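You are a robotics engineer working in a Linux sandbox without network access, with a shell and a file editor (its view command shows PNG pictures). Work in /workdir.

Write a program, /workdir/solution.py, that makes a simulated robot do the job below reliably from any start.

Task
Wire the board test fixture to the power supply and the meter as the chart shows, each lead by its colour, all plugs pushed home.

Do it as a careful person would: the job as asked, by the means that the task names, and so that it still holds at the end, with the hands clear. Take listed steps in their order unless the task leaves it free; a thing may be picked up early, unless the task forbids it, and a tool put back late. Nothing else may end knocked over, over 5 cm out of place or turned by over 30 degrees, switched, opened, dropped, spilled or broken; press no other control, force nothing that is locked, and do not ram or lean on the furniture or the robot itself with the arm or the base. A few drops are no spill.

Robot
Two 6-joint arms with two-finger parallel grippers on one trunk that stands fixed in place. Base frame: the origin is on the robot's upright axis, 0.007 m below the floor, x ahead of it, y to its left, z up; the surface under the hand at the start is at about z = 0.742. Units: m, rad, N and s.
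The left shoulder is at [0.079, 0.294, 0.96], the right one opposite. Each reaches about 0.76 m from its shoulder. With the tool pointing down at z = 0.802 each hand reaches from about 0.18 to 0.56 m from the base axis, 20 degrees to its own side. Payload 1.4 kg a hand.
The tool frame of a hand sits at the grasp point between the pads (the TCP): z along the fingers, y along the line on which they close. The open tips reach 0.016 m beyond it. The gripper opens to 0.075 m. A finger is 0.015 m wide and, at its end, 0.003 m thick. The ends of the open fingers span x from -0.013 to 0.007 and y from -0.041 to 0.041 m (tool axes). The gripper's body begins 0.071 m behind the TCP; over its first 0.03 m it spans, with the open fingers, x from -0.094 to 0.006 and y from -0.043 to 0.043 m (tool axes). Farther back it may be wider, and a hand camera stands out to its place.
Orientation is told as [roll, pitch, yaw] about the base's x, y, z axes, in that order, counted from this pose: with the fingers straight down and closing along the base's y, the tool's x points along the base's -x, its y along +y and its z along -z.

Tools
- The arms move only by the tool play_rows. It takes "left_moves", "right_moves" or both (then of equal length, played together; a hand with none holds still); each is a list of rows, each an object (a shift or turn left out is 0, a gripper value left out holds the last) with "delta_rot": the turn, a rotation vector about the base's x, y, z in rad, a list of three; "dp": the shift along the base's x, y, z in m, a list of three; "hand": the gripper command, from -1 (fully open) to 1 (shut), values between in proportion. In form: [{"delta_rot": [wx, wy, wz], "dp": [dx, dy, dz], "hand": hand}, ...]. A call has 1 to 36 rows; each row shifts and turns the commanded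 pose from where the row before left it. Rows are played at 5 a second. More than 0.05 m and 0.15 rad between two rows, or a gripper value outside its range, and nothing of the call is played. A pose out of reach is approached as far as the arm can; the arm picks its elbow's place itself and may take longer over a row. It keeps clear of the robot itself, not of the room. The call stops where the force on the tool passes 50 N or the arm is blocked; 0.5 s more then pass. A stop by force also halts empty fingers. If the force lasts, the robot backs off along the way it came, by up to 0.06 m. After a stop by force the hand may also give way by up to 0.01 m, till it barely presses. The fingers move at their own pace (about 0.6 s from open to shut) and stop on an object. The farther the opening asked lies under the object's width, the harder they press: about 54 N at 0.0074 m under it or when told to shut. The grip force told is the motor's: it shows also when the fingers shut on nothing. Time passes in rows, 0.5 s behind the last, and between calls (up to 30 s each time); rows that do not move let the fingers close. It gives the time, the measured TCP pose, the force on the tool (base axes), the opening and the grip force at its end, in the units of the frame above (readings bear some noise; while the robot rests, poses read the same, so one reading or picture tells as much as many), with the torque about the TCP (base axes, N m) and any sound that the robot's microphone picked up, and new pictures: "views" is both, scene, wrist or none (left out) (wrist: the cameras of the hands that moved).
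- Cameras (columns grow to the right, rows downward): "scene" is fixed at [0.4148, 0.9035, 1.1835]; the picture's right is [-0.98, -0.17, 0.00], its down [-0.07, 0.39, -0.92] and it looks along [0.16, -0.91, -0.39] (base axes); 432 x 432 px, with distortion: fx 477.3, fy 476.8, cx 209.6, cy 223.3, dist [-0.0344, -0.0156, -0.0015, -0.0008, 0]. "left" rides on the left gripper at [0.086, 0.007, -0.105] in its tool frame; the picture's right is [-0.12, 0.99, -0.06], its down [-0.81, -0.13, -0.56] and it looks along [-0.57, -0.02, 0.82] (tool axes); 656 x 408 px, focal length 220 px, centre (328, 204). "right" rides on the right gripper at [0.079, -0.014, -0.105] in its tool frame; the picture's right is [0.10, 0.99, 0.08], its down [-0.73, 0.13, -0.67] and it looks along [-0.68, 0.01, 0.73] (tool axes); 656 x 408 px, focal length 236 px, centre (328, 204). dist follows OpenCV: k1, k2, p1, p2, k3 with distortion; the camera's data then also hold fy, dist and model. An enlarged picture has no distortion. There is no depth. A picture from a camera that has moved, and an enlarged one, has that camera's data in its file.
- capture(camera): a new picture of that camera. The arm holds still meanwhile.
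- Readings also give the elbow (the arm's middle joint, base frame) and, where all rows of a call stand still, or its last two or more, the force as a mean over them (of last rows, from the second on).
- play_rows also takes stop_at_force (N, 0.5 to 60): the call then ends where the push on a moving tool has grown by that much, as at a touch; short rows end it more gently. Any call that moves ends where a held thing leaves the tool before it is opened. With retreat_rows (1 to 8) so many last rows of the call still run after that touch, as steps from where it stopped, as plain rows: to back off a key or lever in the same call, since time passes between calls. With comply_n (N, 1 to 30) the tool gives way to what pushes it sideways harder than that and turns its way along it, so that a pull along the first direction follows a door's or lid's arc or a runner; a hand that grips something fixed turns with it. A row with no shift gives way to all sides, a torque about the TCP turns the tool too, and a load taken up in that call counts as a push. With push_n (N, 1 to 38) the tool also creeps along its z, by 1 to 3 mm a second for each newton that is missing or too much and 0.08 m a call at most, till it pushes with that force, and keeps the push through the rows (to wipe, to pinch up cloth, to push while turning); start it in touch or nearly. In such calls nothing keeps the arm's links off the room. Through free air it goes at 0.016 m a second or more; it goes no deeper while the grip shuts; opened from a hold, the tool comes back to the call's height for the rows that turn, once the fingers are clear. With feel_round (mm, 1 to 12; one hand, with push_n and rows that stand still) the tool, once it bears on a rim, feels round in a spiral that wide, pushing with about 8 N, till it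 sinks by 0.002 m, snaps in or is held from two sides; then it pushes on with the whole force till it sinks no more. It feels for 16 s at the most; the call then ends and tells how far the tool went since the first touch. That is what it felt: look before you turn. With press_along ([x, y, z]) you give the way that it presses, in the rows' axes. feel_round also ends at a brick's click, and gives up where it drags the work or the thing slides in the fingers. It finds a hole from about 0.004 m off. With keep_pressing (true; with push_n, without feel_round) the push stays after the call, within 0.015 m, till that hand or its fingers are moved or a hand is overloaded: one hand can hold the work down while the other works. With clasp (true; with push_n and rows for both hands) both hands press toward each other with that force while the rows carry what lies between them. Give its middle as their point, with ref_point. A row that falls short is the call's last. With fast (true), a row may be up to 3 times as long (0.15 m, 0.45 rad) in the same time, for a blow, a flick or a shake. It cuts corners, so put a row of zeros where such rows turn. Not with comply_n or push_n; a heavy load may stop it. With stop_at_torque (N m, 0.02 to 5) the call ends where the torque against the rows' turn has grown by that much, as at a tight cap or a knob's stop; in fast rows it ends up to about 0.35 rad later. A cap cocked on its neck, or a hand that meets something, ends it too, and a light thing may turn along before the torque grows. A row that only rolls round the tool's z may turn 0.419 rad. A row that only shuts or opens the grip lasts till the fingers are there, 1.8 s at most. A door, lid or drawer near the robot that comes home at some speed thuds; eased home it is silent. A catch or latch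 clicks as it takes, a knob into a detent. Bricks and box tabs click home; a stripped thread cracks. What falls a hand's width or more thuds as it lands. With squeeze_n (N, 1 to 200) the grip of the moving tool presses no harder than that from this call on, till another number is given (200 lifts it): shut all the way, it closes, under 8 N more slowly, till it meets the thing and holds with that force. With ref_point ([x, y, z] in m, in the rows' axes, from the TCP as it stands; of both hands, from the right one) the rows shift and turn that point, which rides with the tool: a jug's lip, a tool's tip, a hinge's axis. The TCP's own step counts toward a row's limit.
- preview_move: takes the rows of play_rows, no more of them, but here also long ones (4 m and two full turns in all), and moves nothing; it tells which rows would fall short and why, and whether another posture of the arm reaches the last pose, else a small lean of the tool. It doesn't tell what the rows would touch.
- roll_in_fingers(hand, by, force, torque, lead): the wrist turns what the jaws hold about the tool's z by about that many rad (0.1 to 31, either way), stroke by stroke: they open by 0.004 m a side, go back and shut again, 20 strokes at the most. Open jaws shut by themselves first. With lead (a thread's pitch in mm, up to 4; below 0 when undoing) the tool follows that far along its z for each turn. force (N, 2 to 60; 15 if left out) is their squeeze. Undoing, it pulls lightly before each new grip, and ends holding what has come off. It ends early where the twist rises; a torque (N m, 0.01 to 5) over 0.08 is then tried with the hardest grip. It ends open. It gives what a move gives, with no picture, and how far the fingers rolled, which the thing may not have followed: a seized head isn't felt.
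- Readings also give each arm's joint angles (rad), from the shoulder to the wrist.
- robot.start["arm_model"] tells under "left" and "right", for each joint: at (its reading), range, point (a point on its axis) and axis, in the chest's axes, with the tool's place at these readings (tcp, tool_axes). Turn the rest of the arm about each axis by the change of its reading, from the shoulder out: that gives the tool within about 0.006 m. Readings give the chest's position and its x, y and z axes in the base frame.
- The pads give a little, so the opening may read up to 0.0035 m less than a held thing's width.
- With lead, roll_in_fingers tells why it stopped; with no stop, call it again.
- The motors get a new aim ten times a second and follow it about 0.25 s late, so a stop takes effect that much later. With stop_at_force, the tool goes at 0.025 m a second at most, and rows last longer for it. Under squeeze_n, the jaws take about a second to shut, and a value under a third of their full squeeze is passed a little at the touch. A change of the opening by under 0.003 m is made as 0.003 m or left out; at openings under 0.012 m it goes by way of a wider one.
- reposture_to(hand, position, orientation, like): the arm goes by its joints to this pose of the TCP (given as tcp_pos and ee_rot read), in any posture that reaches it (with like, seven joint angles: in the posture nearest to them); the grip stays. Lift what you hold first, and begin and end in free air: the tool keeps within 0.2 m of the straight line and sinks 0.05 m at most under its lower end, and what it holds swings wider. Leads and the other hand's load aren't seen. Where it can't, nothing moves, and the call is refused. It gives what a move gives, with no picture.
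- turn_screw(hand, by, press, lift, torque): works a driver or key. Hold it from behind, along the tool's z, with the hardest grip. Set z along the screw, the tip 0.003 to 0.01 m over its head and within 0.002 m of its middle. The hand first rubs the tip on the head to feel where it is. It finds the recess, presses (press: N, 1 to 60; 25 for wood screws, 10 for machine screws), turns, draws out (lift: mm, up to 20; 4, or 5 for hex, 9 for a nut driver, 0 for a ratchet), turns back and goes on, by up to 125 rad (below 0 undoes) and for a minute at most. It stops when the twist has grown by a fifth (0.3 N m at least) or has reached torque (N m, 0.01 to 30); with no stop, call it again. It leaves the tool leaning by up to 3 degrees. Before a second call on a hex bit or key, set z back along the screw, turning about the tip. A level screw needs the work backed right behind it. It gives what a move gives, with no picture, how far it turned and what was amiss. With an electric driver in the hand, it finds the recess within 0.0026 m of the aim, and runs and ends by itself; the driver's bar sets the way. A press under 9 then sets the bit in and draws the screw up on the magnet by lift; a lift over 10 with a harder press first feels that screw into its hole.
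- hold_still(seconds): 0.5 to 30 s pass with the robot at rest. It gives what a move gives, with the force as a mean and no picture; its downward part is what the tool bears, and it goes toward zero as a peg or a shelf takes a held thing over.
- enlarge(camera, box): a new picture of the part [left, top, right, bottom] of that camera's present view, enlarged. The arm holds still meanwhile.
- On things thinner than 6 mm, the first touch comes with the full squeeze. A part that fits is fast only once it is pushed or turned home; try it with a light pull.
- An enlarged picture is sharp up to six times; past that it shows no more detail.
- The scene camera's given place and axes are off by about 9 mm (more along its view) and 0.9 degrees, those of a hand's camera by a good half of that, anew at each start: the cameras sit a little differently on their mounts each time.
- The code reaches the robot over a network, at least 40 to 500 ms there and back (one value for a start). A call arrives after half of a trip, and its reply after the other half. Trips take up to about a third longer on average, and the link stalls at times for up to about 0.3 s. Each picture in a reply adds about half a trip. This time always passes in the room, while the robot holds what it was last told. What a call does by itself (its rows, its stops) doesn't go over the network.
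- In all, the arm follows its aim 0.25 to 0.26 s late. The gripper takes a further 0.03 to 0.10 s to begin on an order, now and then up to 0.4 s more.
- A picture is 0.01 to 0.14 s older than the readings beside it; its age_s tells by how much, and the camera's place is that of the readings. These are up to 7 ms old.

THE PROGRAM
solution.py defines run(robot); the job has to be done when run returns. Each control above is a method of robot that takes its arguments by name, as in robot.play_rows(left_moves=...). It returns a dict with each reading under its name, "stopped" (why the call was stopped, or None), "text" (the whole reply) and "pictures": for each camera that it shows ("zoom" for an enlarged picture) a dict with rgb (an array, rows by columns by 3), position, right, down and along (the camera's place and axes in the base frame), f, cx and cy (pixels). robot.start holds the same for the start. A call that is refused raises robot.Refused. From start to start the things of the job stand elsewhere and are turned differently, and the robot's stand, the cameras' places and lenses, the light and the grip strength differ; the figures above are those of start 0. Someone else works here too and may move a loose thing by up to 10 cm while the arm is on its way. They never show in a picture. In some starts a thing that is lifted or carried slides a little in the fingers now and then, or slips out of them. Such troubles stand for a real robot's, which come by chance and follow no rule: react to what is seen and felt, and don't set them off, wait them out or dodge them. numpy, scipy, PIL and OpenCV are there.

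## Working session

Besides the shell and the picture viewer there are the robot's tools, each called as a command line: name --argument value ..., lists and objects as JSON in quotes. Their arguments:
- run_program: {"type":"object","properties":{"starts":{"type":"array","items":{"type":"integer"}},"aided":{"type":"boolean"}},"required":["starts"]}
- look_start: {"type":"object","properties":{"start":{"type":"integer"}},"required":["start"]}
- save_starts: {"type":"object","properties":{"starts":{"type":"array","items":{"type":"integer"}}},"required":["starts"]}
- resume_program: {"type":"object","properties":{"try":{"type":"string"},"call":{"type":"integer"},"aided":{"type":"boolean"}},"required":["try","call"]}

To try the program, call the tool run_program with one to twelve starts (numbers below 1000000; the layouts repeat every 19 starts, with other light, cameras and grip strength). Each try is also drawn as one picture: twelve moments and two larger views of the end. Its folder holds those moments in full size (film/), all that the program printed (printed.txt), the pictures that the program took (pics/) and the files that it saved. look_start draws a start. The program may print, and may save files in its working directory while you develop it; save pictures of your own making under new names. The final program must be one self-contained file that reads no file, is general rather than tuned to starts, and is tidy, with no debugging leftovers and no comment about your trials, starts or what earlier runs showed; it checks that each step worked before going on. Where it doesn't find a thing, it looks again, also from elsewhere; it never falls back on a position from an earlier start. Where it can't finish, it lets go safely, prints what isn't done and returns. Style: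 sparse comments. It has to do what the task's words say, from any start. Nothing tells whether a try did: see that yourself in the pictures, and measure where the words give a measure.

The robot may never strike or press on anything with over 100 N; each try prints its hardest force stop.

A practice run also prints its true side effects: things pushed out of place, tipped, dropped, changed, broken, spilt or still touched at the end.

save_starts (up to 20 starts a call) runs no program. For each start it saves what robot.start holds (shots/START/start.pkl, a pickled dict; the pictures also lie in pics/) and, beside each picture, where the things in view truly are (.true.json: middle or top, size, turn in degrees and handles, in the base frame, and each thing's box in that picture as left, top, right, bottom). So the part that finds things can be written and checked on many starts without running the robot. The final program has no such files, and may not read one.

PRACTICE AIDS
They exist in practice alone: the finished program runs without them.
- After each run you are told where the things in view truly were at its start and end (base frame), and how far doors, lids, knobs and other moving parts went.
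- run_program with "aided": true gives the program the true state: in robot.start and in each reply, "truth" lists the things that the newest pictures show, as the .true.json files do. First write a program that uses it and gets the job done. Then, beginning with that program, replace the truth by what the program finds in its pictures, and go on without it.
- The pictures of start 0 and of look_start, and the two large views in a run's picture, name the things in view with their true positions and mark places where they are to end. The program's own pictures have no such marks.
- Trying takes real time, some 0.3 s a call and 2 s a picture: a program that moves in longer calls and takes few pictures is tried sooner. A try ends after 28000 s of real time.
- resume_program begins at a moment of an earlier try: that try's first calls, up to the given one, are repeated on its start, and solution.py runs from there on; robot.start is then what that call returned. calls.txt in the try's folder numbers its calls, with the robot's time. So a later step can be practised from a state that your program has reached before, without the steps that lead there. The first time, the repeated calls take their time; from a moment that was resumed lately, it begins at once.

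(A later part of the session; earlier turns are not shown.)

```bash
cd /workdir; cat src/00_head.py src/01_note.py src/95_run.py src/88_insert.py
```

```text
"""Wire the board test fixture to the power supply and the meter."""
import base64
import contextlib
import itertools
import re
import zlib

import cv2
import numpy as np
from scipy.linalg import block_diag
from scipy.optimize import least_squares, linear_sum_assignment, minimize
from scipy.spatial.transform import Rotation

MM = 0.001
DEG = np.pi / 180
UP = np.array([0.0, 0.0, 1.0])
DOWN = np.diag([-1.0, 1.0, -1.0])
def note(*things):
    HOOK(*things)
# ---------------------------------------------------------------- the job

# A lead's first plug should go to an instrument that it can't easily drag along.
LIGHTNESS = {"supply": 0.0, "fixture": 0.05, "meter": 0.25}
# A fit that finds nothing to work on ends a step like any other trouble.
MISHAPS = (Trouble, ValueError, IndexError, cv2.error)


def pick_up(rig, plug, whim):
    plug.grips = {(arm, "rear"): rear_grips(rig, arm, plug) for arm in rig.arms}
    if not any(plug.grips.values()):
        raise Trouble("its socket is out of reach")
    views = find(rig, plug, whim > 0)
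    if not views:
        if plug.mate.standing:
            haul(rig, plug, lost=True)
        raise Trouble("could not find the plug")
    plug.tether = max(LEAD, rig.bench.stretch(plug)) + 0.04 * (not plug.mate.standing)
    plug.grips.update({(arm, "front"): front_grips(rig, arm, plug) for arm in rig.arms})
    grip = choose_grip(rig, plug, views, whim)
    if not grip:
        if whim:
            haul(rig, plug, lost=False)
        raise Trouble("no hand can get at the plug")
    grasp(rig, plug, *grip)
    lift_off(rig, grip[0])
    if plug.mate.standing:
        hoist(rig, grip[0])


def plug_in(rig):
    """Pass the held plug between the hands until one has it from behind, and plug it in."""
    holders = []
    for _ in range(8):
        arm = next((arm for arm in rig.arms if arm.plug), None)
        arm and stage(rig, arm)
        try:
            if arm is None or insert(rig, arm):
                return
            holders.append(arm)
            if holders[-3:] == [arm] * 3:
                hoist(rig, arm)
            hand_over(rig, arm)
        except Snag:
            say("snag", 0)
            hoist(rig, arm)
    raise Trouble("the plug did not go in")


def list_plugs(rig, wiring):
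    """The plugs in the order of work: the leads nearest the instruments first, each to its nearer socket first."""
    bench = rig.bench
    leads = [[Plug(colour, socket, bench.scale) for socket in sockets] for colour, sockets in wiring.items()]
    for a, b in leads:
        a.mate, b.mate = b, a
    glimpse(rig, [a for a, _ in leads])
    for lead in leads:
        lead.sort(key=lambda plug: length((bench.seat(plug) - plug.T)[:3, 3]) + LIGHTNESS[plug.socket[0]])
    leads.sort(key=lambda lead: (lead[0].kind == "banana", abs(apply(inverse(bench.row()), lead[0].T[:3, 3])[0])))
    return [plug for lead in leads for plug in lead]


def work_on(rig, plug, whim):
    """One try at bringing a plug home."""
    stage(rig, plug)
    try:
        let_go(rig)
        if plug.standing:
            examine(rig, plug)
        if not plug.home:
            (push_again if plug.standing else pick_up)(rig, plug, whim)
            plug_in(rig)
    except MISHAPS as trouble:
        print(f"{plug}: {trouble}")


def review(rig):
    """Look at every plug again, as the work on the others may have drawn it up."""
    for plug in sorted(rig.bench.plugs, key=lambda plug: plug.T[1, 3]):
        try:
            let_go(rig)
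            if plug.standing:
                examine(rig, plug)
        except MISHAPS as trouble:
            plug.home = False
            print(f"{plug}: {trouble}")


def wire(rig):
    plugs = rig.bench.plugs
    for turn_number in range(4):
        for plug, attempt in itertools.product(plugs, range(4)):
            if not plug.home:
                work_on(rig, plug, 0.12 * (attempt + turn_number))
        review(rig)
        if all(plug.home for plug in plugs):
            return


def park(rig):
    with contextlib.suppress(*MISHAPS):
        let_go(rig)
    for arm in rig.arms * 2:
        with contextlib.suppress(*MISHAPS):
            if length(arm.q - arm.rest) > 0.2:
                rig.travel(arm, arm.rest)


def run(robot):
    rig = Rig(robot)
    try:
        rig.bench.plugs = list_plugs(rig, survey(rig))
        wire(rig)
    except MISHAPS as trouble:
        print(f"Stopped: {trouble}")
    park(rig)
    undone = [str(plug) for plug in rig.bench.plugs if not plug.home] if rig.bench.plugs else ["all leads"]
    print("Not done: " + "; ".join(undone) if undone else "All plugs are home.")
# ---------------------------------------------------------------- plugging in

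FLEX = 0.12 * MM
PUSHES = (7, 12, 17, 21, 25, 30, 35, 39)


def socket_view(rig, arm, plug):
    """A picture of the plug's socket. Where the print round it shows, the picture's pose is corrected by that."""
    panel, place = rig.bench.panels[plug.socket[0]], rig.bench.seat(plug)[:3, 3]
    view = rig.look(arm, place + 0.012 * UP, length(place - arm.true_camera(arm.q)[:3, 3]) / 0.06)
    clarity, _, pixel = register(view, panel, panel.frame(rig.bench), place, 0.012)
    view.anchored = clarity > CLEAR
    say("socket", (pixel - view.project(place)) * length(place - view.eye) / view.f, arm.side, round(clarity, 1))
    if view.anchored:
        ray = view.rays(pixel)
        view.T = pose(view.T[:3, :3], place - ray * ((place - view.eye) @ ray))
    return view


def unmoved(rig, view, plug):
    """Whether a view shows the plug's instrument in its place. If it does not, the instrument is looked for."""
    bench, panel = rig.bench, rig.bench.panels[plug.socket[0]]
    place, socket = panel.place, panel.sockets[plug.socket[1]]
    if bench.follow(view, panel, socket):
        return panel.place is place
    for attempt in range(3):
        middle = apply(panel.frame(bench), [0, 0, 0.02])
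        arm = min(rig.arms, key=lambda arm: length(arm.shoulder - middle) + bool(arm.plug))
        slant = unit(UP + rig.random.normal(0, 0.2 * attempt, 3))
        if rig.face(arm, middle + ring(0.07, 0), (0.24, 0.45), lambda directions, q: directions @ slant, 0.6):
            if bench.follow(rig.look(arm), panel, socket):
                break
    return False


def triangulate(rig, arm, home, whim):
    """Measure a plug over its socket with both cameras. Returns its pose, or None if neither shows the socket."""
    def liking(directions, q):
        alike = (directions @ unit(eyes - home[:3, 3]).T).max(axis=1)
        return rig.random.normal(0, whim, len(q)) - np.maximum(alike - 0.4, 0) - abs(directions[:, 2] - 0.6)

    plug, helper = arm.plug, rig.other(arm)
    points = home[:3, 3] + np.vstack([np.outer(np.linspace(5 * MM, plug.metal + 0.014, 12), UP), ring(0.02, 8 * MM)[::3]])
    own = socket_view(rig, arm, plug)
    tool, eyes = own.T @ inverse(arm.true_mount()), [own.eye]
    guess, ray = tool @ arm.hold, unit(home[:3, 3] - own.eye)
    guesses = [(plug, shifted(guess, ray * farther), 4 * abs(farther)) for farther in np.arange(-10, 11, 5) * MM]
    found, proof = guess if own.anchored else None, 0.25
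    while len(eyes) < 4 and proof < 0.45 and rig.face(helper, points, (0.2, 0.45), liking, 0.85):
        view = socket_view(rig, helper, plug)
        eyes.append(view.eye)
        if view.anchored:
            T = best_fit([view, own], guesses, spreads(1.5, 2.5), [0.2 * MM, 0.2 * MM if own.anchored else 3 * MM])[1]
            score = best_fit([view], [(plug, T, 0)], spreads(0.2, 0.3))[2]
            if score > proof:
                found, proof = T, score
    rig.make_way(helper, arm.balls(wound_up(arm, arm.q, arm.hold)).reshape(-1, 4), 0.03)
    if own.anchored:
        arm.hold = inverse(tool) @ found
    return found


def line_up(rig, arm, whim):
    """Bring the plug just over its socket. Returns its pose when home and now, or None if it needs another grip."""
    plug = arm.plug
    for _ in range(4):
        way, planned = insertion(rig, arm, plug, arm.hold), arm.hold
        if way is None:
            return None
        home = way[1]
        q = arm.solve(shifted(home, np.outer([0.1, 0.085, 0.07, 0.055, 0.04], UP)) @ inverse(arm.hold))
        above = next((q for q in q if arm.ease(q) > 0.06 and rig.room(arm, q) > 0.012), q[-1])
        rig.make_way(rig.other(arm), arm.balls(np.array([above, q[-1]])).reshape(-1, 4))
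        rig.travel(arm, above)
        inspect(rig, arm)
        if unmoved(rig, rig.look(arm, home[:3, 3], 2.2), plug) and shift_between(planned, arm.hold) < 4 * MM:
            rig.glide(arm, shifted(home, (plug.metal + 8 * MM) * UP) @ inverse(arm.hold), 2, 0.25)
            T = triangulate(rig, arm, home, whim)
            if T is not None:
                return home, T
    raise Trouble("could not line the plug up")


def stir(rig, arm, home, hold):
    """Circle the tip just over the panel, to move any cord off the socket."""
    tool = shifted(home, (arm.plug.metal + 0.5 * MM) * UP) @ inverse(hold)
    rig.glide(arm, tool)
    radii = np.minimum(np.arange(1, 45) * 0.5 * MM, 17 * MM)
    angles = rig.random.uniform(0, 2 * np.pi) + rig.random.choice([-30, 30]) * DEG * np.arange(len(radii))
    path = arm.solve(shifted(tool, rz(angles)[..., 0] * radii[:, None]))
    path = path[(arm.ease(path) > 0.03) & (arm.leeway(np.nan_to_num(path)) > 4 * MM)]
    rig.play(arm, arm.trembling(np.vstack([path, arm.solve(tool)])))


def poise(rig, arm, home, hold):
    """Steer the tip to the very mouth of the socket. Returns the hold as seen there, and the aim's offset."""
    plug = arm.plug
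    hover = shifted(home, (plug.metal + 2 * MM) * UP)
    rig.glide(arm, hover @ inverse(hold))
    view = socket_view(rig, arm, plug)
    if view.anchored:
        guess = view.T @ inverse(arm.true_mount()) @ arm.hold
        _, T, score = best_fit([view], [(plug, guess, 0)], spreads(0.4, 0.6))
        hold = inverse(arm.tool) @ (T if score > 0.25 else guess)
    return hold, rig.settle(arm, hover @ inverse(hold), apply(hold, plug.metal * UP), 0.4 * MM, 12)


def press(rig, arm, tools, point, forces):
    """Take up poses with the joints' aims so wound up that a point of the tool presses straight down."""
    q = arm.solve(tools) + np.zeros((len(forces), 1))
    if not np.isfinite(q).all():
        raise Trouble(f"out of the {arm.side} arm's reach")
    rig.play(arm, arm.trembling(q + np.outer(forces, arm.winding(q[0], point)), np.r_[np.ones(len(q) - 1), 0]))


def push(rig, arm, home, hold, offset):
    """Push the plug down, harder and harder until it snaps in. Returns how far from home it then seems to be.

    A plug that takes much more force than the others did has something under it, and is not forced.
    """
    plug, tip = arm.plug, apply(hold, arm.plug.metal * UP)
    enough = np.median(rig.bench.snaps or [25]) + 9 + 3 * len(plug.setbacks)

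    def depth():
        return apply(inverse(home) @ arm.tool, tip)[2]

    def astray():
        return length(apply(inverse(home) @ arm.tool, tip)[:2])

    def sink(depths, forces):
        press(rig, arm, shifted(home, offset + np.outer(plug.metal - depths, UP)) @ inverse(hold), tip, forces)

    say("hover", apply(inverse(home) @ arm.tool, tip), offset)
    if astray() > 1.5 * MM:
        return plug.metal
    plug.standing, reached, force = True, depth(), 3
    try:
        sink(np.maximum(np.array([-1, 0, 1, 1, 1, 1]) * MM, reached), [0, 0, 1, 2, 3, 3])
        for force in PUSHES:
            sink(min(depth() + MM, plug.metal + FLEX * force), [force - 2] + [force] * 4)
            say(force, apply(inverse(home) @ arm.tool, tip), rig.reply[arm.side + "_wrist_force"])
            reached = min(depth() - FLEX * force, plug.metal - 0.1 * MM)
            barred = force > (15 if plug.kind == "banana" else 24) and reached < 1.5 * MM
            if "snap" in rig.heard or force >= enough or barred or astray() > (1.5 + 0.27 * force) * MM:
                break
    except Trouble:
        force = 0 if rig.reply["stopped"] else max(force - 5, 0)
    snapped = "snap" in rig.heard
    with contextlib.suppress(Trouble):
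        sink(np.linspace(depth(), reached, 6), force * np.linspace(0.9, 0, 6) ** 2)
    snapped |= "snap" in rig.heard
    plug.balked = force >= min(enough, PUSHES[-1]) and not snapped
    if snapped:
        rig.bench.snaps.append(max(force, PUSHES[1]))
        return 0.0
    hold = hold @ inverse(arm.hold)
    inspect(rig, arm)
    tip = apply(hold @ arm.hold, plug.metal * UP)
    say("after", apply(inverse(home) @ arm.tool, tip))
    return plug.metal if astray() > 4 * MM else max(plug.metal - depth(), 0.1 * MM)


def drive_home(rig, arm, home, hold, offset):
    """Push a plug in and let go of it if it stands in its socket. Else lift it off again and return False."""
    plug = arm.plug
    proud = push(rig, arm, home, hold, offset)
    plug.standing = proud < 0.45 * plug.metal
    if plug.standing:
        plug.T, plug.home, arm.plug = shifted(home, proud * UP), proud == 0, None
        rig.grip(arm, span(plug, arm.hold) + 0.012)
        rig.withdraw(arm, 0.09)
        rig.bench.furnish()
    else:
        rig.glide(arm, shifted(home, (plug.metal + 0.01) * UP) @ inverse(hold), 0, 0.06)
    return plug.standing


def insert(rig, arm):
    """Plug in what the arm holds and let go of it. False if it takes another grip."""
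    for attempt in range(4):
        ready = arm.end == "rear" and arm.hold[2, 2] > 0.6 and 4 * MM < cover_of(arm) < 20 * MM
        if ready and attempt == 0 and not arm.plug.mate.standing and insertion(rig, arm, arm.plug, arm.hold):
            dangle(rig, arm)
        lined = ready and line_up(rig, arm, 0.1 * attempt)
        if not lined:
            return False
        home, hold = lined[0], inverse(arm.tool) @ lined[1]
        if (attempt + bool(arm.plug.setbacks)) % 2:
            stir(rig, arm, home, hold)
        home = shifted(home, np.r_[rig.random.normal(0, 0.3 * MM * (attempt > 1), 2), 0])
        if drive_home(rig, arm, home, *poise(rig, arm, home, hold)):
            return True
        if attempt == 1 and arm.plug.mate.standing:
            hoist(rig, arm)
    return False


def examine(rig, plug):
    """Look whether a plug still stands in its socket, and whether it is home, until two views agree."""
    heights, blanks, limit = [], 0, (1.2 if plug.balked else 0.9) * MM
    for attempt in range(8):
        seat = rig.bench.seat(plug)
        home = pose(rz(heading(plug.T[:3, 1]) - np.pi / 2) @ DOWN, seat[:3, 3])
        points = home[:3, 3] + np.vstack([ring(0.011, 8 * MM)[::2], ring(0.011, 0.02)[::2]])
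        slant = unit(UP - rz(2.4 * attempt - 0.8) @ seat[:3, 1])
        for arm in sorted(rig.arms, key=lambda arm: length(arm.shoulder - home[:3, 3] - 0.1 * slant)):
            if rig.face(arm, points, (0.19, 0.3), lambda directions, q: directions @ slant, 0.7):
                break
        else:
            continue
        view = socket_view(rig, arm, plug)
        spread, play = spreads(np.array([0.2, 0.2, 2]), np.array([1, 1, 8])), [0.2 * MM if view.anchored else 2 * MM]
        guesses = [shifted(home, rise * plug.metal * UP) for rise in (0, 0.3, 0.6)]
        guesses += [home @ pose(rz(roll * DEG)) for roll in (-30, 30) if plug.kind == "banana"]
        T, shown = max((plug.fit([view], guess, spread, play) for guess in guesses),
                       key=lambda fit: fit[1][0] - 8 * abs(fit[0] - home)[2, 3])
        note("examine", plug, [view], home, T, shown)
        if shown[0] * plug.purity(view, T) > 0.42:
            heights.append((T - home)[2, 3])
            plug.T = pose(rz(heading(T[:3, 1]) - np.pi / 2) @ DOWN, home[:3, 3] + np.median(heights) * UP)
        elif view.anchored:
            blanks += 1
        else:
            unmoved(rig, rig.look(arm), plug)
        if np.bincount(np.less(heights, limit), minlength=2).max() > 1 or blanks > 3:
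            break
    if heights or blanks > 2:
        plug.standing, plug.home = bool(heights), np.median(heights or [1]) < limit
    rig.bench.furnish()


def rest_beside(rig, arm, plug):
    """A pose in which a hand's shut fingers rest on the panel near a plug that the other hand holds."""
    bench, seat, count, draw = rig.bench, rig.bench.seat(plug), 6000, rig.random.uniform
    places = apply(seat, draw((-0.06, -0.025, 0), (0.06, 0.02, 0), (count, 3)))
    R = attitude(heading(places - arm.shoulder) + draw(-2, 2, count), draw(-1, 0.7, count), draw(-0.8, 0.8, count))
    tools = pose(R, places - R @ TIPS)
    tools[:, 2, 3] += seat[2, 3] - fingertips(tools, 0)[..., 2].min(axis=1)
    on_panel = (bench.ground(places[:, None] + ring(7 * MM, 0)[::3]) > bench.z).all(axis=1)
    tools = tools[on_panel & (arm.ease(arm.joints(tools)) > 0.2)]
    others = np.vstack([rig.other(arm).balls(), carried(plug.T, plug.balls)])
    gaps = np.minimum(apart(arm.balls(arm.joints(tools), 0), others), 0.02)
    for tool in tools[np.argsort(length(apply(tools, TIPS) - seat[:3, 3]) + 0.1 * tools[:, 2, 2] - 4 * gaps)]:
        q = arm.solve(np.array([raised(tool, height) for height in (3 * MM, 0.02, 0.04)]))
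        if arm.ease(q).min() > 0.1 and apart(arm.balls(q, 0), others).min() > 6 * MM and rig.fits(arm, q[0], 0):
            return tool
    raise Trouble("the other hand can't hold the instrument down")


def pull_out(rig, arm):
    """Draw the held plug out of its socket, while the other hand holds the instrument down."""
    plug, helper, tool = arm.plug, rig.other(arm), arm.tool
    plug.setbacks.append(tool[:3, 0])
    plug.balked = False
    rest = rest_beside(rig, helper, plug)
    rig.travel(helper, helper.solve(raised(rest, 0.04)), 0)
    rig.glide(helper, rest)
    try:
        for force in (5, 8, 12, 16, 21):
            press(rig, helper, rest, TIPS, [force - 3] + [force - 1] * 3)
            press(rig, arm, shifted(tool, 5 * MM * UP), arm.hold[:3, 3], [3 - force] + [-force] * 4)
            say("pull", (arm.tool - tool)[:3, 3], force, rig.reply[arm.side + "_wrist_force"])
            if (arm.tool - tool)[2, 3] > 0.6 * plug.metal + FLEX * force:
                rig.glide(arm, shifted(tool, (plug.metal + 8 * MM) * UP), 0)
                plug.standing = not gripping(arm, plug, arm.hold)
                return inspect(rig, arm)
        rig.glide(arm, tool, 0)
        raise Trouble("the plug is stuck")
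    finally:
        rig.glide(helper, rest, 0)
        rig.glide(helper, raised(rest, 0.04), 0, 0.25)


def push_again(rig, plug, whim):
    """Take hold of a plug that stands proud and push it home; or, if pushing did not help, pull it out."""
    holds = [hold_for("rear", angle * DEG, roll) for angle in (8, 18, 28) for roll in ROLLS]
    ways = [(way[0] + rig.random.normal(0, whim), arm, hold) for arm in rig.arms for hold in holds
            for way in [insertion(rig, arm, plug, hold)] if way]
    if not ways:
        raise Trouble("no hand can get at the plug")
    _, arm, hold = min(ways, key=lambda way: way[0])
    grasp(rig, plug, arm, "rear", hold, span(plug, hold) + 0.014)
    if plug.balked:
        pull_out(rig, arm)
    else:
        home = pose(plug.T[:3, :3], rig.bench.seat(plug)[:3, 3])
        drive_home(rig, arm, home, inverse(arm.tool) @ shifted(home, (plug.T - home)[2, 3] * UP), np.zeros(3))
```

```bash
cd /workdir; cat src/75_find.py src/85_hands.py
```

```text
# ---------------------------------------------------------------- finding plugs

GRID = 1.5 * MM
HEADINGS = np.arange(0, 360, 10) * DEG
# Shapes seen from above, as strips in mm: weight, middle and half length along the shape, least and most distance aside.
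PLUG_SHAPE = ((1, 0, 13, -1, 5), (0.25, -20, 6, -1, 1.5), (-0.5, 0, 13, 9, 13), (-0.4, -20, 4, 4.5, 8.5),
              (-0.15, 18, 3, -1, 6), (-0.3, 27, 3, -1, 6))
CORD_SHAPE = ((1, 0, 22, -1, 1.2), (-4, 0, 22, 5, 20))


def spreads(shift, twist):
    """A pose's uncertainty from mm and degrees."""
    return np.r_[np.ones(3) * shift * MM, np.ones(3) * twist * DEG]


def close_up(rig, arm, T):
    middle = apply(T, [0, 0, -0.01])
    return rig.look(arm, middle, length(middle - arm.true_camera(arm.q)[:3, 3]) / 0.045)


def colour_maps(bench, view, centre, reach, height=4 * MM):
    """A level patch round a point: its points, where the view shows them against the table, and each lead's colour there."""
    steps = np.arange(-reach, reach, GRID)
    points = np.dstack(np.meshgrid(centre[0] + steps, centre[1] + steps, bench.z + height))
    behind = view.eye + (points - view.eye) * (view.eye[2] - bench.z - 4 * MM) / (view.eye[2] - bench.z - height)
    plane, size = pose(np.eye(3) * GRID, points[0, 0]), (len(steps),) * 2
    rgb, valid = view.flatten(blur(view.rgb, 0.6), plane, size)
    hidden, body = (cv2.resize(np.float32(space.hides(view.eye, behind[1::3, 1::3])), size) > 0.3
                    for space in (bench.space, BODY))
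    robot = body | (view.flatten(view.unhidden(), plane, size)[0] == 0)
    valid &= (blur(np.float32(robot), 5 * MM / GRID) < 0.05) & (bench.inside(behind) > -0.025)
    bare = valid & ~hidden & (bench.inside(behind) > 0) & (bench.ground(behind) == bench.z)
    usual = np.median(rgb[bare] if bare.sum() > 100 else rgb.reshape(-1, 3), axis=0)
    table = cv2.medianBlur(np.uint8(np.where(bare[..., None], rgb, usual)), 2 * int(0.03 / GRID) + 1)
    r, g, b = np.moveaxis(np.log((np.float32(rgb) + 8) / (np.float32(table) + 8)), -1, 0)

    def ramp(x, low, high):
        return np.clip((x - low) / (high - low), 0, 1) * valid

    return points, bare, {
        "red": ramp(r - g, 0.2, 0.5),
        "yellow": ramp(g - b, 0.15, 0.45) * ramp(g - r, -0.35, -0.2),
        "white": ramp(b - r, 0.08, 0.25) * ramp(b, 0.15, 0.5) * (rgb[..., 2] < 1.4 * rgb[..., 0]),
        "black": ramp(b - r, 0.08, 0.28) * ramp(-r, 0.25, 0.6),
    }


def shape_scores(image, shape):
    """How well a shape fits at each point of a map, and at which heading."""
    x, y = np.meshgrid(*[np.arange(-21, 22) * GRID / MM] * 2)
    scores = []
    for angle in HEADINGS:
        u, v = x * np.cos(angle) + y * np.sin(angle), abs(y * np.cos(angle) - x * np.sin(angle))
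        strips = [(weight, (abs(u - middle) < half) & (v > low) & (v < high)) for weight, middle, half, low, high in shape]
        scores.append(cv2.filter2D(image, -1, sum(weight * strip / strip.sum() for weight, strip in strips)))
    return np.max(scores, axis=0), HEADINGS[np.argmax(scores, axis=0)]


def likely_plugs(bench, view, centre, colour):
    """Scores and poses of what looks like a plug of that colour in the view."""
    points, bare, maps = colour_maps(bench, view, centre, 0.3)
    best, angles = shape_scores(maps[colour], PLUG_SHAPE)
    best = best * (unit(view.eye - points)[..., 2] > 0.4) - 0.25 * ~bare
    found = []
    while best.max() > 0.5 and len(found) < 8:
        column, row = cv2.minMaxLoc(best)[3]
        ray = points[row, column] + np.outer(np.arange(0, 0.15, MM), unit(view.eye - points[row, column]))
        place = ray[np.flatnonzero(ray[:, 2] < bench.ground(ray) + 5 * MM)[-1]]
        found.append((best.max(), lying(place, angles[row, column])))
        cv2.circle(best, (column, row), 6, 0, -1)
    return found


def lying(middle, yaw):
    """The pose of a plug that lies flat."""
    return pose(rz(yaw) @ ry(np.pi / 2) @ rz(np.pi), middle) @ pose(p=-MIDDLE)


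def turned(T, R):
    """A plug's pose, turned about the middle of its body."""
    return T @ pose(R, MIDDLE) @ pose(p=-MIDDLE)


def credit(plug, views, T, shown):
    """How well the views show what is in sight of a plug."""
    return shown @ [0.65, 0.2, 0.15]


def conviction(plug, views, T, shown):
    """How surely the views show a whole plug."""
    axis = apply(T, np.outer(np.linspace(-0.035, 0.01, 10), UP))
    exposed = min(1, 0.2 + max(view.sees(axis).mean() for view in views))
    return (np.prod((shown + 0.1) ** [0.6, 0.2, 0.2]) - 0.1) * exposed * max(plug.purity(view, T) for view in views)


def best_fit(views, guesses, spread, plays=None, rate=credit):
    """The plug, pose and rating that come out best from guesses of plug, pose and handicap."""
    fits = []
    for plug, guess, handicap in guesses:
        T, shown = plug.fit(views, guess, spread, plays)
        fits.append((plug, T, rate(plug, views, T, shown) - handicap, guess, shown))
    best = max(fits, key=lambda fit: fit[2])
    note("best", best[0], views, best[3], best[1], best[4])
    return best[:3]


def loose_ends(plug):
    """The kinds of plug that may lie about on this one's lead."""
    return [plug] if plug.kind == plug.mate.kind or plug.mate.standing else [plug, plug.mate]


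def candidates(bench, view, centre, plug):
    """Ratings and poses of what may be a plug of this one's lead."""
    rated = []
    for score, guess in likely_plugs(bench, view, centre, plug.colour):
        fits = [(end, [view], *end.fit([view], turned(guess, rx(flip)), spreads(3, 6)))
                for end in loose_ends(plug) for flip in (0, np.pi)]
        rated.append((score * max(conviction(*fit) for fit in fits) + 2 * max(score - 1, 0), guess))
    return rated


def recognise(rig, arm, plug, guess, least):
    """Look closely and from two sides at what may be a plug. Returns which end it is, its pose and the views, or None."""
    def rate(end, views, T, shown):
        return conviction(end, views, T, shown) - 25 * max(rig.bench.z - 3 * MM - apply(T, end.parts[0])[:, 2].min(), 0)

    def liking(directions, q):
        return 0.4 * directions[:, 2] - abs(directions @ first - 0.75) - (directions @ last > 0.8) * (len(views) > 1)

    rolls = np.array([0, 45] if plug.kind == "banana" else [0, 45, 90, -45]) * DEG
    spread, plays = spreads(np.array([2, 3, 3]), np.array([8, 6, 12])), [1.5 * MM] * 2
    views = [close_up(rig, arm, guess)]
    guesses = [(end, turned(guess, rx(flip) @ rz(roll)), 0.05 * bool(roll))
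               for end in loose_ends(plug) for flip in (0, np.pi) for roll in rolls]
    end, T, score = best_fit(views, guesses, spread, None, conviction)
    if 0.2 < score < 0.6:
        guesses = [(end, turned(T, ry(pitch * DEG) @ rx(flip) @ rz(roll)), 0.03 * bool(pitch))
                   for pitch in range(-60, 61, 30) for flip in (0, np.pi) for roll in rolls]
        end, T, score = best_fit(views, guesses, 1.5 * spread, None, conviction)
    if score < least - 0.05:
        return None
    guess, first = T, unit(views[0].eye - T[:3, 3])
    points = apply(T, np.outer([-0.035, -0.02, -0.005, 0.01], UP)) + 4 * MM * UP
    for _ in range(2):
        last = unit(views[-1].eye - guess[:3, 3])
        if not rig.face(arm, points, (0.19, 0.28), liking, 0.75):
            break
        views[1:] = [close_up(rig, arm, guess)]
        guesses = [(end, turned(guess, rz(roll)), 0.02 * bool(roll)) for end in loose_ends(plug) for roll in rolls]
        guesses += [(end, shifted(guess, first * rise), 0.03) for rise in (-0.01, 0.01, 0.02, 0.03)]
        end, T, score = best_fit(views, guesses, spread, plays, rate)
        if score < 0.6:
            across = unit(np.cross(first @ guess[:3, :3], UP))
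            guesses = [(end, shifted(turned(guess, turn(across * tip * DEG)), first * rise), 0.03)
                       for tip in range(-80, 81, 20) for rise in (-0.008, 0.004, 0.016, 0.028, 0.04)]
            end, T, score = best_fit(views, guesses + [(end, T, 0)], 1.5 * spread, plays, rate)
            guesses = [(end, turned(T, rz(roll)), 0.02 * bool(roll)) for end in loose_ends(plug) for roll in rolls]
            end, T, score = best_fit(views, guesses, spread, plays, rate)
        if score > least:
            break
    rise = apply(T, end.parts[0])[:, 2].min() - rig.bench.ground(apply(T, MIDDLE))
    if abs(T[2, :2]).max() > np.cos(7 * DEG) and abs(rise) < 0.013:
        T = shifted(T, first * (np.clip(rise, -MM, MM) - rise) / first[2])
    middle, mate = apply(T, MIDDLE), carried(plug.mate.T, plug.mate.balls + [0, 0, 0, 4 * MM])
    aloft, ground = middle[2] > rig.bench.z + 0.012, rig.bench.ground(middle)
    plugged = (ground > rig.bench.z and (abs(T[2, 2]) > 0.9 or middle[2] < ground)
               or plug.mate.standing and all(screened(view.eye, 2 * middle - view.eye, mate) for view in views))
    return (end, T, views) if score > (0.54 if aloft else least) and not plugged else None


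def open_cells(rig):
    """Points all over the table and the instruments."""
    cells = apply(rig.bench.row(), [(x, y, 0) for x in np.arange(-0.6, 0.6, 0.03) for y in np.arange(-0.3, 0.27, 0.03)])
    cells[:, 2] = rig.bench.ground(cells) + 0.01
    return cells[(rig.bench.inside(cells) > 0) & (rig.space.distance(cells) > 3 * MM)]


def overlook(rig, cells, centre, slant=UP):
    """A picture from above of the cells round one of them. Notes where it shows leads lying."""
    patch = cells[length(cells - centre) < 0.11]
    for arm in sorted(rig.arms, key=lambda arm: length(arm.shoulder - centre)):
        rig.make_way(rig.other(arm), np.array([np.r_[centre + 0.15 * UP, 0.12]]))
        if rig.face(arm, patch, (0.27, 0.42), lambda directions, q: directions @ slant - 0.05 * abs(q[:, 5]), 0.85):
            break
    view = rig.look(arm, patch.mean(axis=0), length(centre - arm.true_camera(arm.q)[:3, 3]) / 0.22)
    points, bare, maps = colour_maps(rig.bench, view, centre, 0.22)
    for colour, strength in maps.items():
        rig.bench.cords.setdefault(colour, []).extend(points[bare & (strength > 0.7) & (rig.bench.inside(points) > 0.02)][::20])
    return view


def glimpse(rig, plugs):
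    """Note roughly where each lead's plugs lie."""
    cells = open_cells(rig)
    centres = [cells[np.argmin(length(cells - apply(rig.bench.row(), [x, 0, 0])))] for x in (-0.33, 0.33)]
    views = [(overlook(rig, cells, centre), centre) for centre in centres]
    views += [(view, min(centres, key=lambda centre: length(centre - view.eye))) for view, _ in rig.bench.sightings[:2]]
    for plug in plugs:
        found = [(score, T) for view, centre in views for score, T in candidates(rig.bench, view, centre, plug)
                 if rig.space.distance(apply(T, MIDDLE), floor=False) > 0.01]
        plug.T = plug.mate.T = max(found, key=lambda guess: guess[0], default=(0, rig.bench.row()))[1]


def find(rig, plug, weary):
    """Search the table for a plug, outward from where it was last. Notes its pose and returns close views, or None.

    If weary of the plug found before, one like it at the lead's other end comes first.
    """
    bench, cells = rig.bench, open_cells(rig)
    if plug.mate.standing:
        cells = cells[length(cells - plug.mate.T[:3, 3]) < WHOLE_LEAD]
    searched, start, refuted = np.zeros(len(cells)), apply(plug.T, MIDDLE), []
    bench.cords[plug.colour] = []
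    odds, around = np.exp(-length(cells - start) / 0.08) + 0.02, length(cells[:, None] - cells) < 0.09
    for attempt in range(12):
        i = np.argmax(around @ (odds * 0.12 ** searched))
        centre, again = cells[i], searched[i] >= 1
        view = overlook(rig, cells, centre, unit(UP + rig.random.normal(0, 0.4, 3) * again))
        arm = view.arm
        searched += 0.4 * around[i]
        searched += view.sees(cells) & ~rig.space.hides(view.eye, cells) & (length(cells - centre) < 0.28)
        for panel in bench.placed():
            if view.sees(apply(panel.frame(bench), np.pad(panel.patches.reshape(-1, 2), ((0, 0), (0, 1))))).mean() > 0.7:
                bench.follow(view, panel, np.mean(list(panel.sockets.values()), axis=0))
        guesses = candidates(bench, view, centre, plug) + [(0.41, plug.T)] * (weary and plug.seen and attempt == 0)
        guesses = [(score - (weary and not plug.mate.standing and length(apply(T, MIDDLE) - start) < 0.012), T)
                   for score, T in guesses if score > (0.2 if again else 0.4)]
        for _, T in sorted(guesses, key=lambda guess: -guess[0])[:4]:
            if sum(length(apply(T, MIDDLE) - place) < 7 * MM for place in refuted) <= again:
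                refuted.append(apply(T, MIDDLE))
                if length(arm.q - view.q) > 0.05:
                    rig.travel(arm, view.q)
                found = recognise(rig, arm, plug, T, 0.42 if again else 0.5)
                if found:
                    end, end.T, views = found
                    end.seen = True
                    if not end.mate.seen:
                        end.mate.T = end.T
                    if end is plug:
                        return views
    return None
# ---------------------------------------------------------------- picking up and handing over

def gripping(arm, plug, hold):
    return -2.8 * MM < arm.opening - span(plug, hold) < 0.8 * MM


def shift_between(A, B):
    """How far the plug's ends lie apart in two poses."""
    return length(apply(A, ENDS) - apply(B, ENDS)).max()


def refit(view, plug, T, spread, tool, trust=0.0):
    """A held plug's pose, allowing that it may have slid or swung between the fingers of that tool.

    One picture tells its distance poorly, so that may change only as much as it moves across the picture, plus the trust.
    """
    slides = [pose(p=slide * MM * UP) for slide in (0, -6, 6)]
    _, best, score = best_fit([view], [(plug, T @ slide, 0.04 * bool(i)) for i, slide in enumerate(slides)], spread)
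    if score < 0.5:
        pivot = tool @ pose(p=0.01 * UP)
        guesses = [(plug, pivot @ pose(ry(swing)) @ inverse(pivot) @ T, 0.15 * abs(swing))
                   for swing in np.arange(-60, 61, 15) * DEG]
        guesses += [(plug, shifted(T, aside), 0.05) for aside in ring(3 * spread[:3].min(), 0)[::6] @ view.T[:3, :3].T]
        _, moved, _ = best_fit([view], guesses, 1.5 * spread)
        _, moved, better = best_fit([view], [(plug, moved @ slide, 0) for slide in slides], spread)
        if better > max(score + 0.15, 0.5) + 0.15 * length(gap(T, moved)[3:]):
            best, score = moved, better
    ray, moves = unit(T[:3, 3] - view.eye), apply(best, ENDS) - apply(T, ENDS)
    farther, limit = (moves @ ray).mean(), 0.7 * length(np.cross(moves, ray)).mean() + trust
    return shifted(best, ray * (np.clip(farther, -limit, limit) - farther)) if score > 0.3 else T


def inspect(rig, arm):
    """See how the plug sits in the fingers."""
    if not gripping(arm, arm.plug, arm.hold):
        raise Trouble("the plug has slipped out of the fingers")
    T, closing = arm.tool @ arm.hold, abs(arm.hold[1, :3])
    T = refit(close_up(rig, arm, T), arm.plug, T, spreads(2.5 - 1.7 * closing, 1.2 + 5 * closing), arm.tool)
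    arm.hold = inverse(arm.tool) @ T


def grasp(rig, plug, arm, end, hold, opening):
    def look_again(doubt):
        upright = abs(plug.T[2, :3])
        spread = spreads(doubt * (1 - 0.7 * upright), 1 + 2 * upright)
        views = [close_up(rig, arm, plug.T)]
        _, T, score = best_fit(views, [(plug, plug.T, 0)], spread)
        if score < 0.6:
            guesses = [(plug, shifted(plug.T, aside), 0.08) for aside in ring(3 * doubt * MM, 0)[::4]]
            _, T, score = best_fit(views, guesses + [(plug, T, 0)], spread)
        if score > 0.4:
            plug.T = T
        elif not insistent:
            raise Trouble("the plug is not to be seen where it was")
        return plug.T @ inverse(hold)

    tool = plug.T @ inverse(hold)
    # A plug that has been found in the same place again is just hidden from this camera.
    insistent = any(length((tool - earlier)[:3, 3]) < 0.025 for earlier in plug.approaches)
    plug.approaches.append(tool)
    above = arm.solve(raised(tool, 0.04))
    rig.make_way(rig.other(arm), arm.balls(above))
    rig.travel(arm, above, opening)
    rig.glide(arm, raised(tool, 0.018), 2)
    tool = look_again(3)
    ground = apply(plug.T, plug.parts[0])[:, 2].min()
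    # Touching the table with the fingertips gives the deepest grip, and the plug's true height.
    touch = fingertips(tool, opening)[:, 2].min() < ground + 1.5 * MM and ground < rig.bench.ground(plug.T[:3, 3]) + 3 * MM
    rig.glide(arm, shifted(tool, -2.5 * MM * touch * UP), pace=0.1)
    plug.T = shifted(plug.T, touch * np.clip((arm.tool - tool)[2, 3], -2 * MM, 2 * MM) * UP)
    tool = look_again(1.5)
    if length((tool - arm.tool)[:3, 3] @ tool[:3, :3] * [1, 0.5, 1]) > 1.3 * MM:
        rig.settle(arm, shifted(tool, 2 * MM * touch * UP), 0.01 * UP, MM, 4)
        rig.glide(arm, shifted(tool, -MM * touch * UP), 0.6)
    rig.grip(arm, 0)
    say("grip", arm.opening)
    if not gripping(arm, plug, hold):
        raise Trouble("the fingers did not close on the plug")
    arm.plug, arm.hold, arm.end = plug, squared(hold), end


def lift_off(rig, arm):
    """Lift what has been grasped, unless it turns out to be fast to something."""
    tool = arm.tool
    rig.withdraw(arm)
    if rig.hindered(arm):
        arm.plug = None
        rig.glide(arm, tool)
        raise Trouble("the plug is not free")
    inspect(rig, arm)


def carry(rig, arm, point, places, costs):
    """Take a point of the held plug to the cheapest of the places that the hand can reach."""
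    count, draw = len(places), rig.random.uniform
    R = attitude(heading(places - arm.shoulder) + draw(-2.4, 2.4, count), draw(-1.2, 1.5, count), draw(-1.2, 1.2, count))
    q = arm.joints(pose(R, places - R @ apply(arm.hold, point)))
    q = q[np.argsort(0.15 * length(q - arm.q) + costs)]
    q = q[arm.ease(q) > 0.12][:60]
    for goal in q[rig.room(arm, q) > ROOM + 5 * MM][:1] if len(q) else ():
        hand = arm.chain(goal)[1][:3, 3]
        rig.make_way(rig.other(arm), np.vstack([arm.balls(goal), strung(hand, hand - UP, (0.1, 0.2), 0.05)]))
        rig.travel(arm, goal)


def hoist(rig, arm):
    """Lift a lead high over its other end, so that its cord can't catch on a corner."""
    plug = arm.plug
    anchor, here = plug.mate.T[:3, 3], (arm.tool @ arm.hold)[:3, 3]
    best = unit(UP - 0.6 * rig.bench.row()[:3, 1] + 0.4 * unit(here - anchor))
    ways = unit(best + rig.random.normal(0, 0.25, (3000, 3)))
    with contextlib.suppress(Trouble):
        try:
            carry(rig, arm, np.zeros(3), anchor + ways * (plug.tether - 0.025), -3 * ways @ best)
        except Snag:
            plug.tether = max(length(arm.tool[:3, 3] - anchor), min(plug.tether, rig.bench.stretch(plug)))


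def clearing(rig, plug, socket):
    """A spot on the table within a lead's length of a socket, where a plug is easy to pick up."""
    bench, cells = rig.bench, open_cells(rig)
    reach = np.min([length((cells - arm.shoulder)[:, :2]) for arm in rig.arms], axis=0)
    cord = length(cells - socket)
    spare = [rig.space.distance(cells, floor=False) - 0.1, bench.inside(cells) - 0.15, cells[:, 0] - 0.32, 0.42 - reach,
             2 * (0.33 - cord), 0.4 * (cord - 0.22)]
    loose = {other.colour for other in bench.plugs if not other.standing} - {plug.colour}
    strewn = np.reshape([point for colour in loose for point in bench.cords[colour]], (-1, 3))
    crowd = np.exp(-(length(cells[:, None] - strewn) / 0.04) ** 2).sum(axis=1)
    return cells[np.argmax(np.minimum(spare, 0).sum(axis=0) - 0.06 * crowd / (crowd + 3))]


def dangle(rig, arm):
    """Let a lead hang free, which untwists it and draws it out of the others, over a good spot for its loose end."""
    plug, socket = arm.plug, rig.bench.seat(arm.plug)[:3, 3]
    spot = clearing(rig, plug, socket)
    plug.mate.T, plug.tether = pose(plug.mate.T[:3, :3], spot), 2 * WHOLE_LEAD
    offsets = rig.random.normal(0, 0.015, (4000, 3)) * rig.random.uniform(0, 3, (4000, 1))
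    with contextlib.suppress(Trouble):
        for height, onward in ((WHOLE_LEAD, -0.015), (0.31, 0.03)):
            carry(rig, arm, -0.06 * UP, spot + height * UP + onward * unit(socket - spot) + offsets, 12 * length(offsets))
            say("dangled", arm.tool[:3, 3], spot)
    plug.tether = max(LEAD, rig.bench.stretch(plug))


def hand_over(rig, giver):
    """The other hand takes the plug by its free end."""
    taker, plug, end = rig.other(giver), giver.plug, OTHER_END[giver.end]
    for _ in range(3):
        cover = cover_of(giver) + COVER[end] - COVER[giver.end]
        cover = min(cover, COVER[end]) if end == "front" else max(cover, COVER[end])
        plan, planned = abs(cover - COVER[end]) < 5 * MM and meeting(rig, giver, plug, giver.hold, end, cover, 9), giver.hold
        if not plan:
            raise Trouble("the other hand can't take the plug")
        _, offer, wait, hold = plan
        rig.make_way(taker, giver.balls(offer))
        rig.travel(giver, offer)
        rig.glide(giver, giver.true_tool(offer))
        rig.travel(taker, wait, span(plug, hold) + GAPE)
        inspect(rig, giver)
        if shift_between(planned, giver.hold) < 3 * MM:
            break
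    T = giver.tool @ giver.hold
    with contextlib.suppress(Trouble):
        for back, shake, doubt in ((22 * MM, 2, 3), (0, 1.3, 1.5)):
            rig.glide(taker, T @ inverse(backed(hold, end, back)), shake)
            T = refit(close_up(rig, taker, T), plug, T, spreads(doubt, doubt), giver.tool, 0.2 * doubt * MM)
        if shift_between(taker.tool @ hold, T) > 1.2 * MM:
            rig.settle(taker, T @ inverse(hold), 0.01 * UP, 1.3 * MM, 5)
        if shift_between(taker.tool @ hold, T) < 5 * MM:
            rig.grip(taker, 0)
    say("take", taker.opening)
    taker.hold, taker.end = hold, end
    keeper = taker if gripping(taker, plug, hold) else giver
    leaver = rig.other(keeper)
    keeper.plug, leaver.plug = plug, None
    rig.grip(leaver, span(plug, leaver.hold) + GAPE)
    with contextlib.suppress(Trouble):
        rig.glide(leaver, leaver.tool @ leaver.hold @ inverse(backed(leaver.hold, leaver.end, STANDOFF)), 0, 0.25)
    inspect(rig, keeper)


def lay_down(rig, arm, here):
    """Put what is held on a free part of the table near a point."""
    bench, plug, count, draw = rig.bench, arm.plug, 6000, rig.random.uniform
    places = np.c_[here[:2] + rig.random.normal(0, 0.14, (count, 2)), np.full(count, bench.z + 0.012)]
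    tools = pose(attitude(heading(places - arm.shoulder) + draw(-1.5, 1.5, count), draw(-0.5, 0.7, count)), places)
    low = np.vstack([apply(arm.hold, np.vstack(plug.parts)[::5]), np.insert(PAD[-20:], 1, 0, axis=1)])
    tools[:, 2, 3] += bench.z + 2 * MM - apply(tools, low)[..., 2].min(axis=1)
    free = np.min([rig.space.distance(places, floor=False), bench.inside(places) - 0.03, places[:, 0] - 0.22], axis=0)
    for other in bench.plugs:
        if other is not plug:
            free = np.minimum(free, length(places - other.T[:3, 3]) + 0.02)
    ease = arm.ease(arm.joints(tools))
    toward = ((tools @ arm.hold)[:, :3, 2] * unit(arm.shoulder - places)).sum(axis=1)
    costs = length(places - here) - 8 * np.minimum(free, 0.07) - 0.2 * np.minimum(ease, 0.4) - 0.05 * toward
    for i in np.argsort(costs):
        if free[i] > 0.02 and ease[i] > 0.12 and plug.slack(tools[i]) > 0.02:
            q = arm.solve(np.array([raised(tools[i], height) for height in (0, 0.04)]))
            if arm.ease(q).min() > 0.08 and rig.fits(arm, q[0], 0.03) and rig.room(arm, q[1], 0.03) > 0.01:
                rig.make_way(rig.other(arm), arm.balls(q[1]))
                rig.travel(arm, q[1])
                rig.glide(arm, tools[i])
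                return


def cord_grips(rig, plug, spot):
    """Arms and poses for gripping the plug's cord where it lies free near a spot, the best first."""
    bench, cells, count, draw = rig.bench, open_cells(rig), 4000, rig.random.uniform
    cells = cells[(bench.inside(cells) > 0.04) & (cells[:, 0] > 0.2)]
    centre = cells[np.argmin(length(cells - spot))]
    points, bare, maps = colour_maps(bench, overlook(rig, cells, centre), centre, 0.25)
    own = maps.pop(plug.colour)
    scores, angles = shape_scores(own * bare, CORD_SHAPE)
    good = (scores > 0.3) & (scores >= cv2.dilate(scores, np.ones((3, 3))) - 0.1) & (blur(sum(maps.values()) * bare, 7) < 0.06)
    good &= length(points - plug.mate.T[:3, 3]) > 0.12 * plug.mate.standing
    if not good.any():
        return
    picks = rig.random.integers(good.sum(), size=count)
    places, yaws = points[good][picks], angles[good][picks] + np.pi * (np.arange(count) % 2)
    tools = pose(attitude(yaws + draw(-0.2, 0.2, count), draw(-0.7, 0.6, count), draw(-0.08, 0.08, count)), places)
    tips = fingertips(tools, 0)
    tools = shifted(tools, np.c_[(places - tips.mean(axis=1))[:, :2], bench.z - tips[..., 2].min(axis=1)])
    options = [(cost, i, arm) for arm in rig.arms for ease in [arm.ease(arm.joints(tools))] for i, cost in enumerate(
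        10 * length(places - spot) - scores[good][picks] + 0.03 / np.clip(ease, 0.01, 0.4) + tools[:, 2, 2]) if ease[i] > 0.08]
    for _, i, arm in sorted(options, key=lambda option: option[0]):
        q = arm.solve(np.array([raised(tools[i], height) for height in (4 * MM, 0.05)]))
        if arm.ease(q).min() > 0.06 and rig.fits(arm, q[0], CORD_GAPE) and rig.room(arm, q[1], CORD_GAPE) > 6 * MM:
            yield arm, tools[i]


def haul(rig, plug, lost):
    """Draw a plug into the open by its cord. A lost one is taken to be beyond where the cord was last to be seen."""
    bench, anchor, spot = rig.bench, plug.mate.T[:3, 3], plug.T[:3, 3]
    seen = sorted((p for p in bench.cords[plug.colour] if length(p - anchor) < 0.4), key=lambda p: length(p - anchor))
    if lost and seen:
        spot = seen[int(0.85 * len(seen))]
    arm, tool = next(cord_grips(rig, plug, spot), (None, None))
    if arm is None:
        raise Trouble("neither the plug nor its cord can be got at")
    above = arm.solve(raised(tool, 0.05))
    rig.make_way(rig.other(arm), arm.balls(above))
    rig.travel(arm, above, CORD_GAPE)
    rig.glide(arm, shifted(tool, -2.5 * MM * UP), 2)
    rig.grip(arm, 0)
    say("cord", arm.opening, arm.side, tool[:3, 3], spot)
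    if arm.opening > 4 * MM:
        raise Trouble("the fingers did not close on the cord")
    arm.plug, arm.hold = plug, pose(ry(np.pi / 2), (0.01, 0, 0.01))
    plug.tether = length(tool[:3, 3] - anchor) + 0.02 if plug.mate.standing else WHOLE_LEAD
    rig.withdraw(arm)
    if lost:
        hoist(rig, arm)
        plug.tether -= 0.045
    goal = clearing(rig, plug, bench.seat(plug.mate)[:3, 3])
    lay_down(rig, arm, spot + unit(goal - spot) * (length(tool[:3, 3] - spot) + (0.3 if lost else 0.09)))
    plug.T, arm.plug = pose(plug.T[:3, :3], spot + 0.09 * unit(arm.tool[:3, 3] - spot)), None


def let_go(rig):
    """Lay down what is held, open both hands and draw them back."""
    for arm in sorted(rig.arms, key=lambda arm: bool(arm.plug)):
        if arm.plug:
            if arm.opening > 2 * MM and not arm.plug.standing:
                with contextlib.suppress(Trouble):
                    lay_down(rig, arm, arm.tool[:3, 3])
            arm.plug.T, arm.plug = arm.tool @ arm.hold, None
        if rig.reply[arm.side + "_grip_force"] > 3:
            rig.grip(arm, max(arm.opening + 0.01, IDLE))
        with contextlib.suppress(Trouble):
            if rig.room(arm, arm.q, others=rig.obstacles(arm)) < 0.01:
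                rig.withdraw(arm, 0.07)
```

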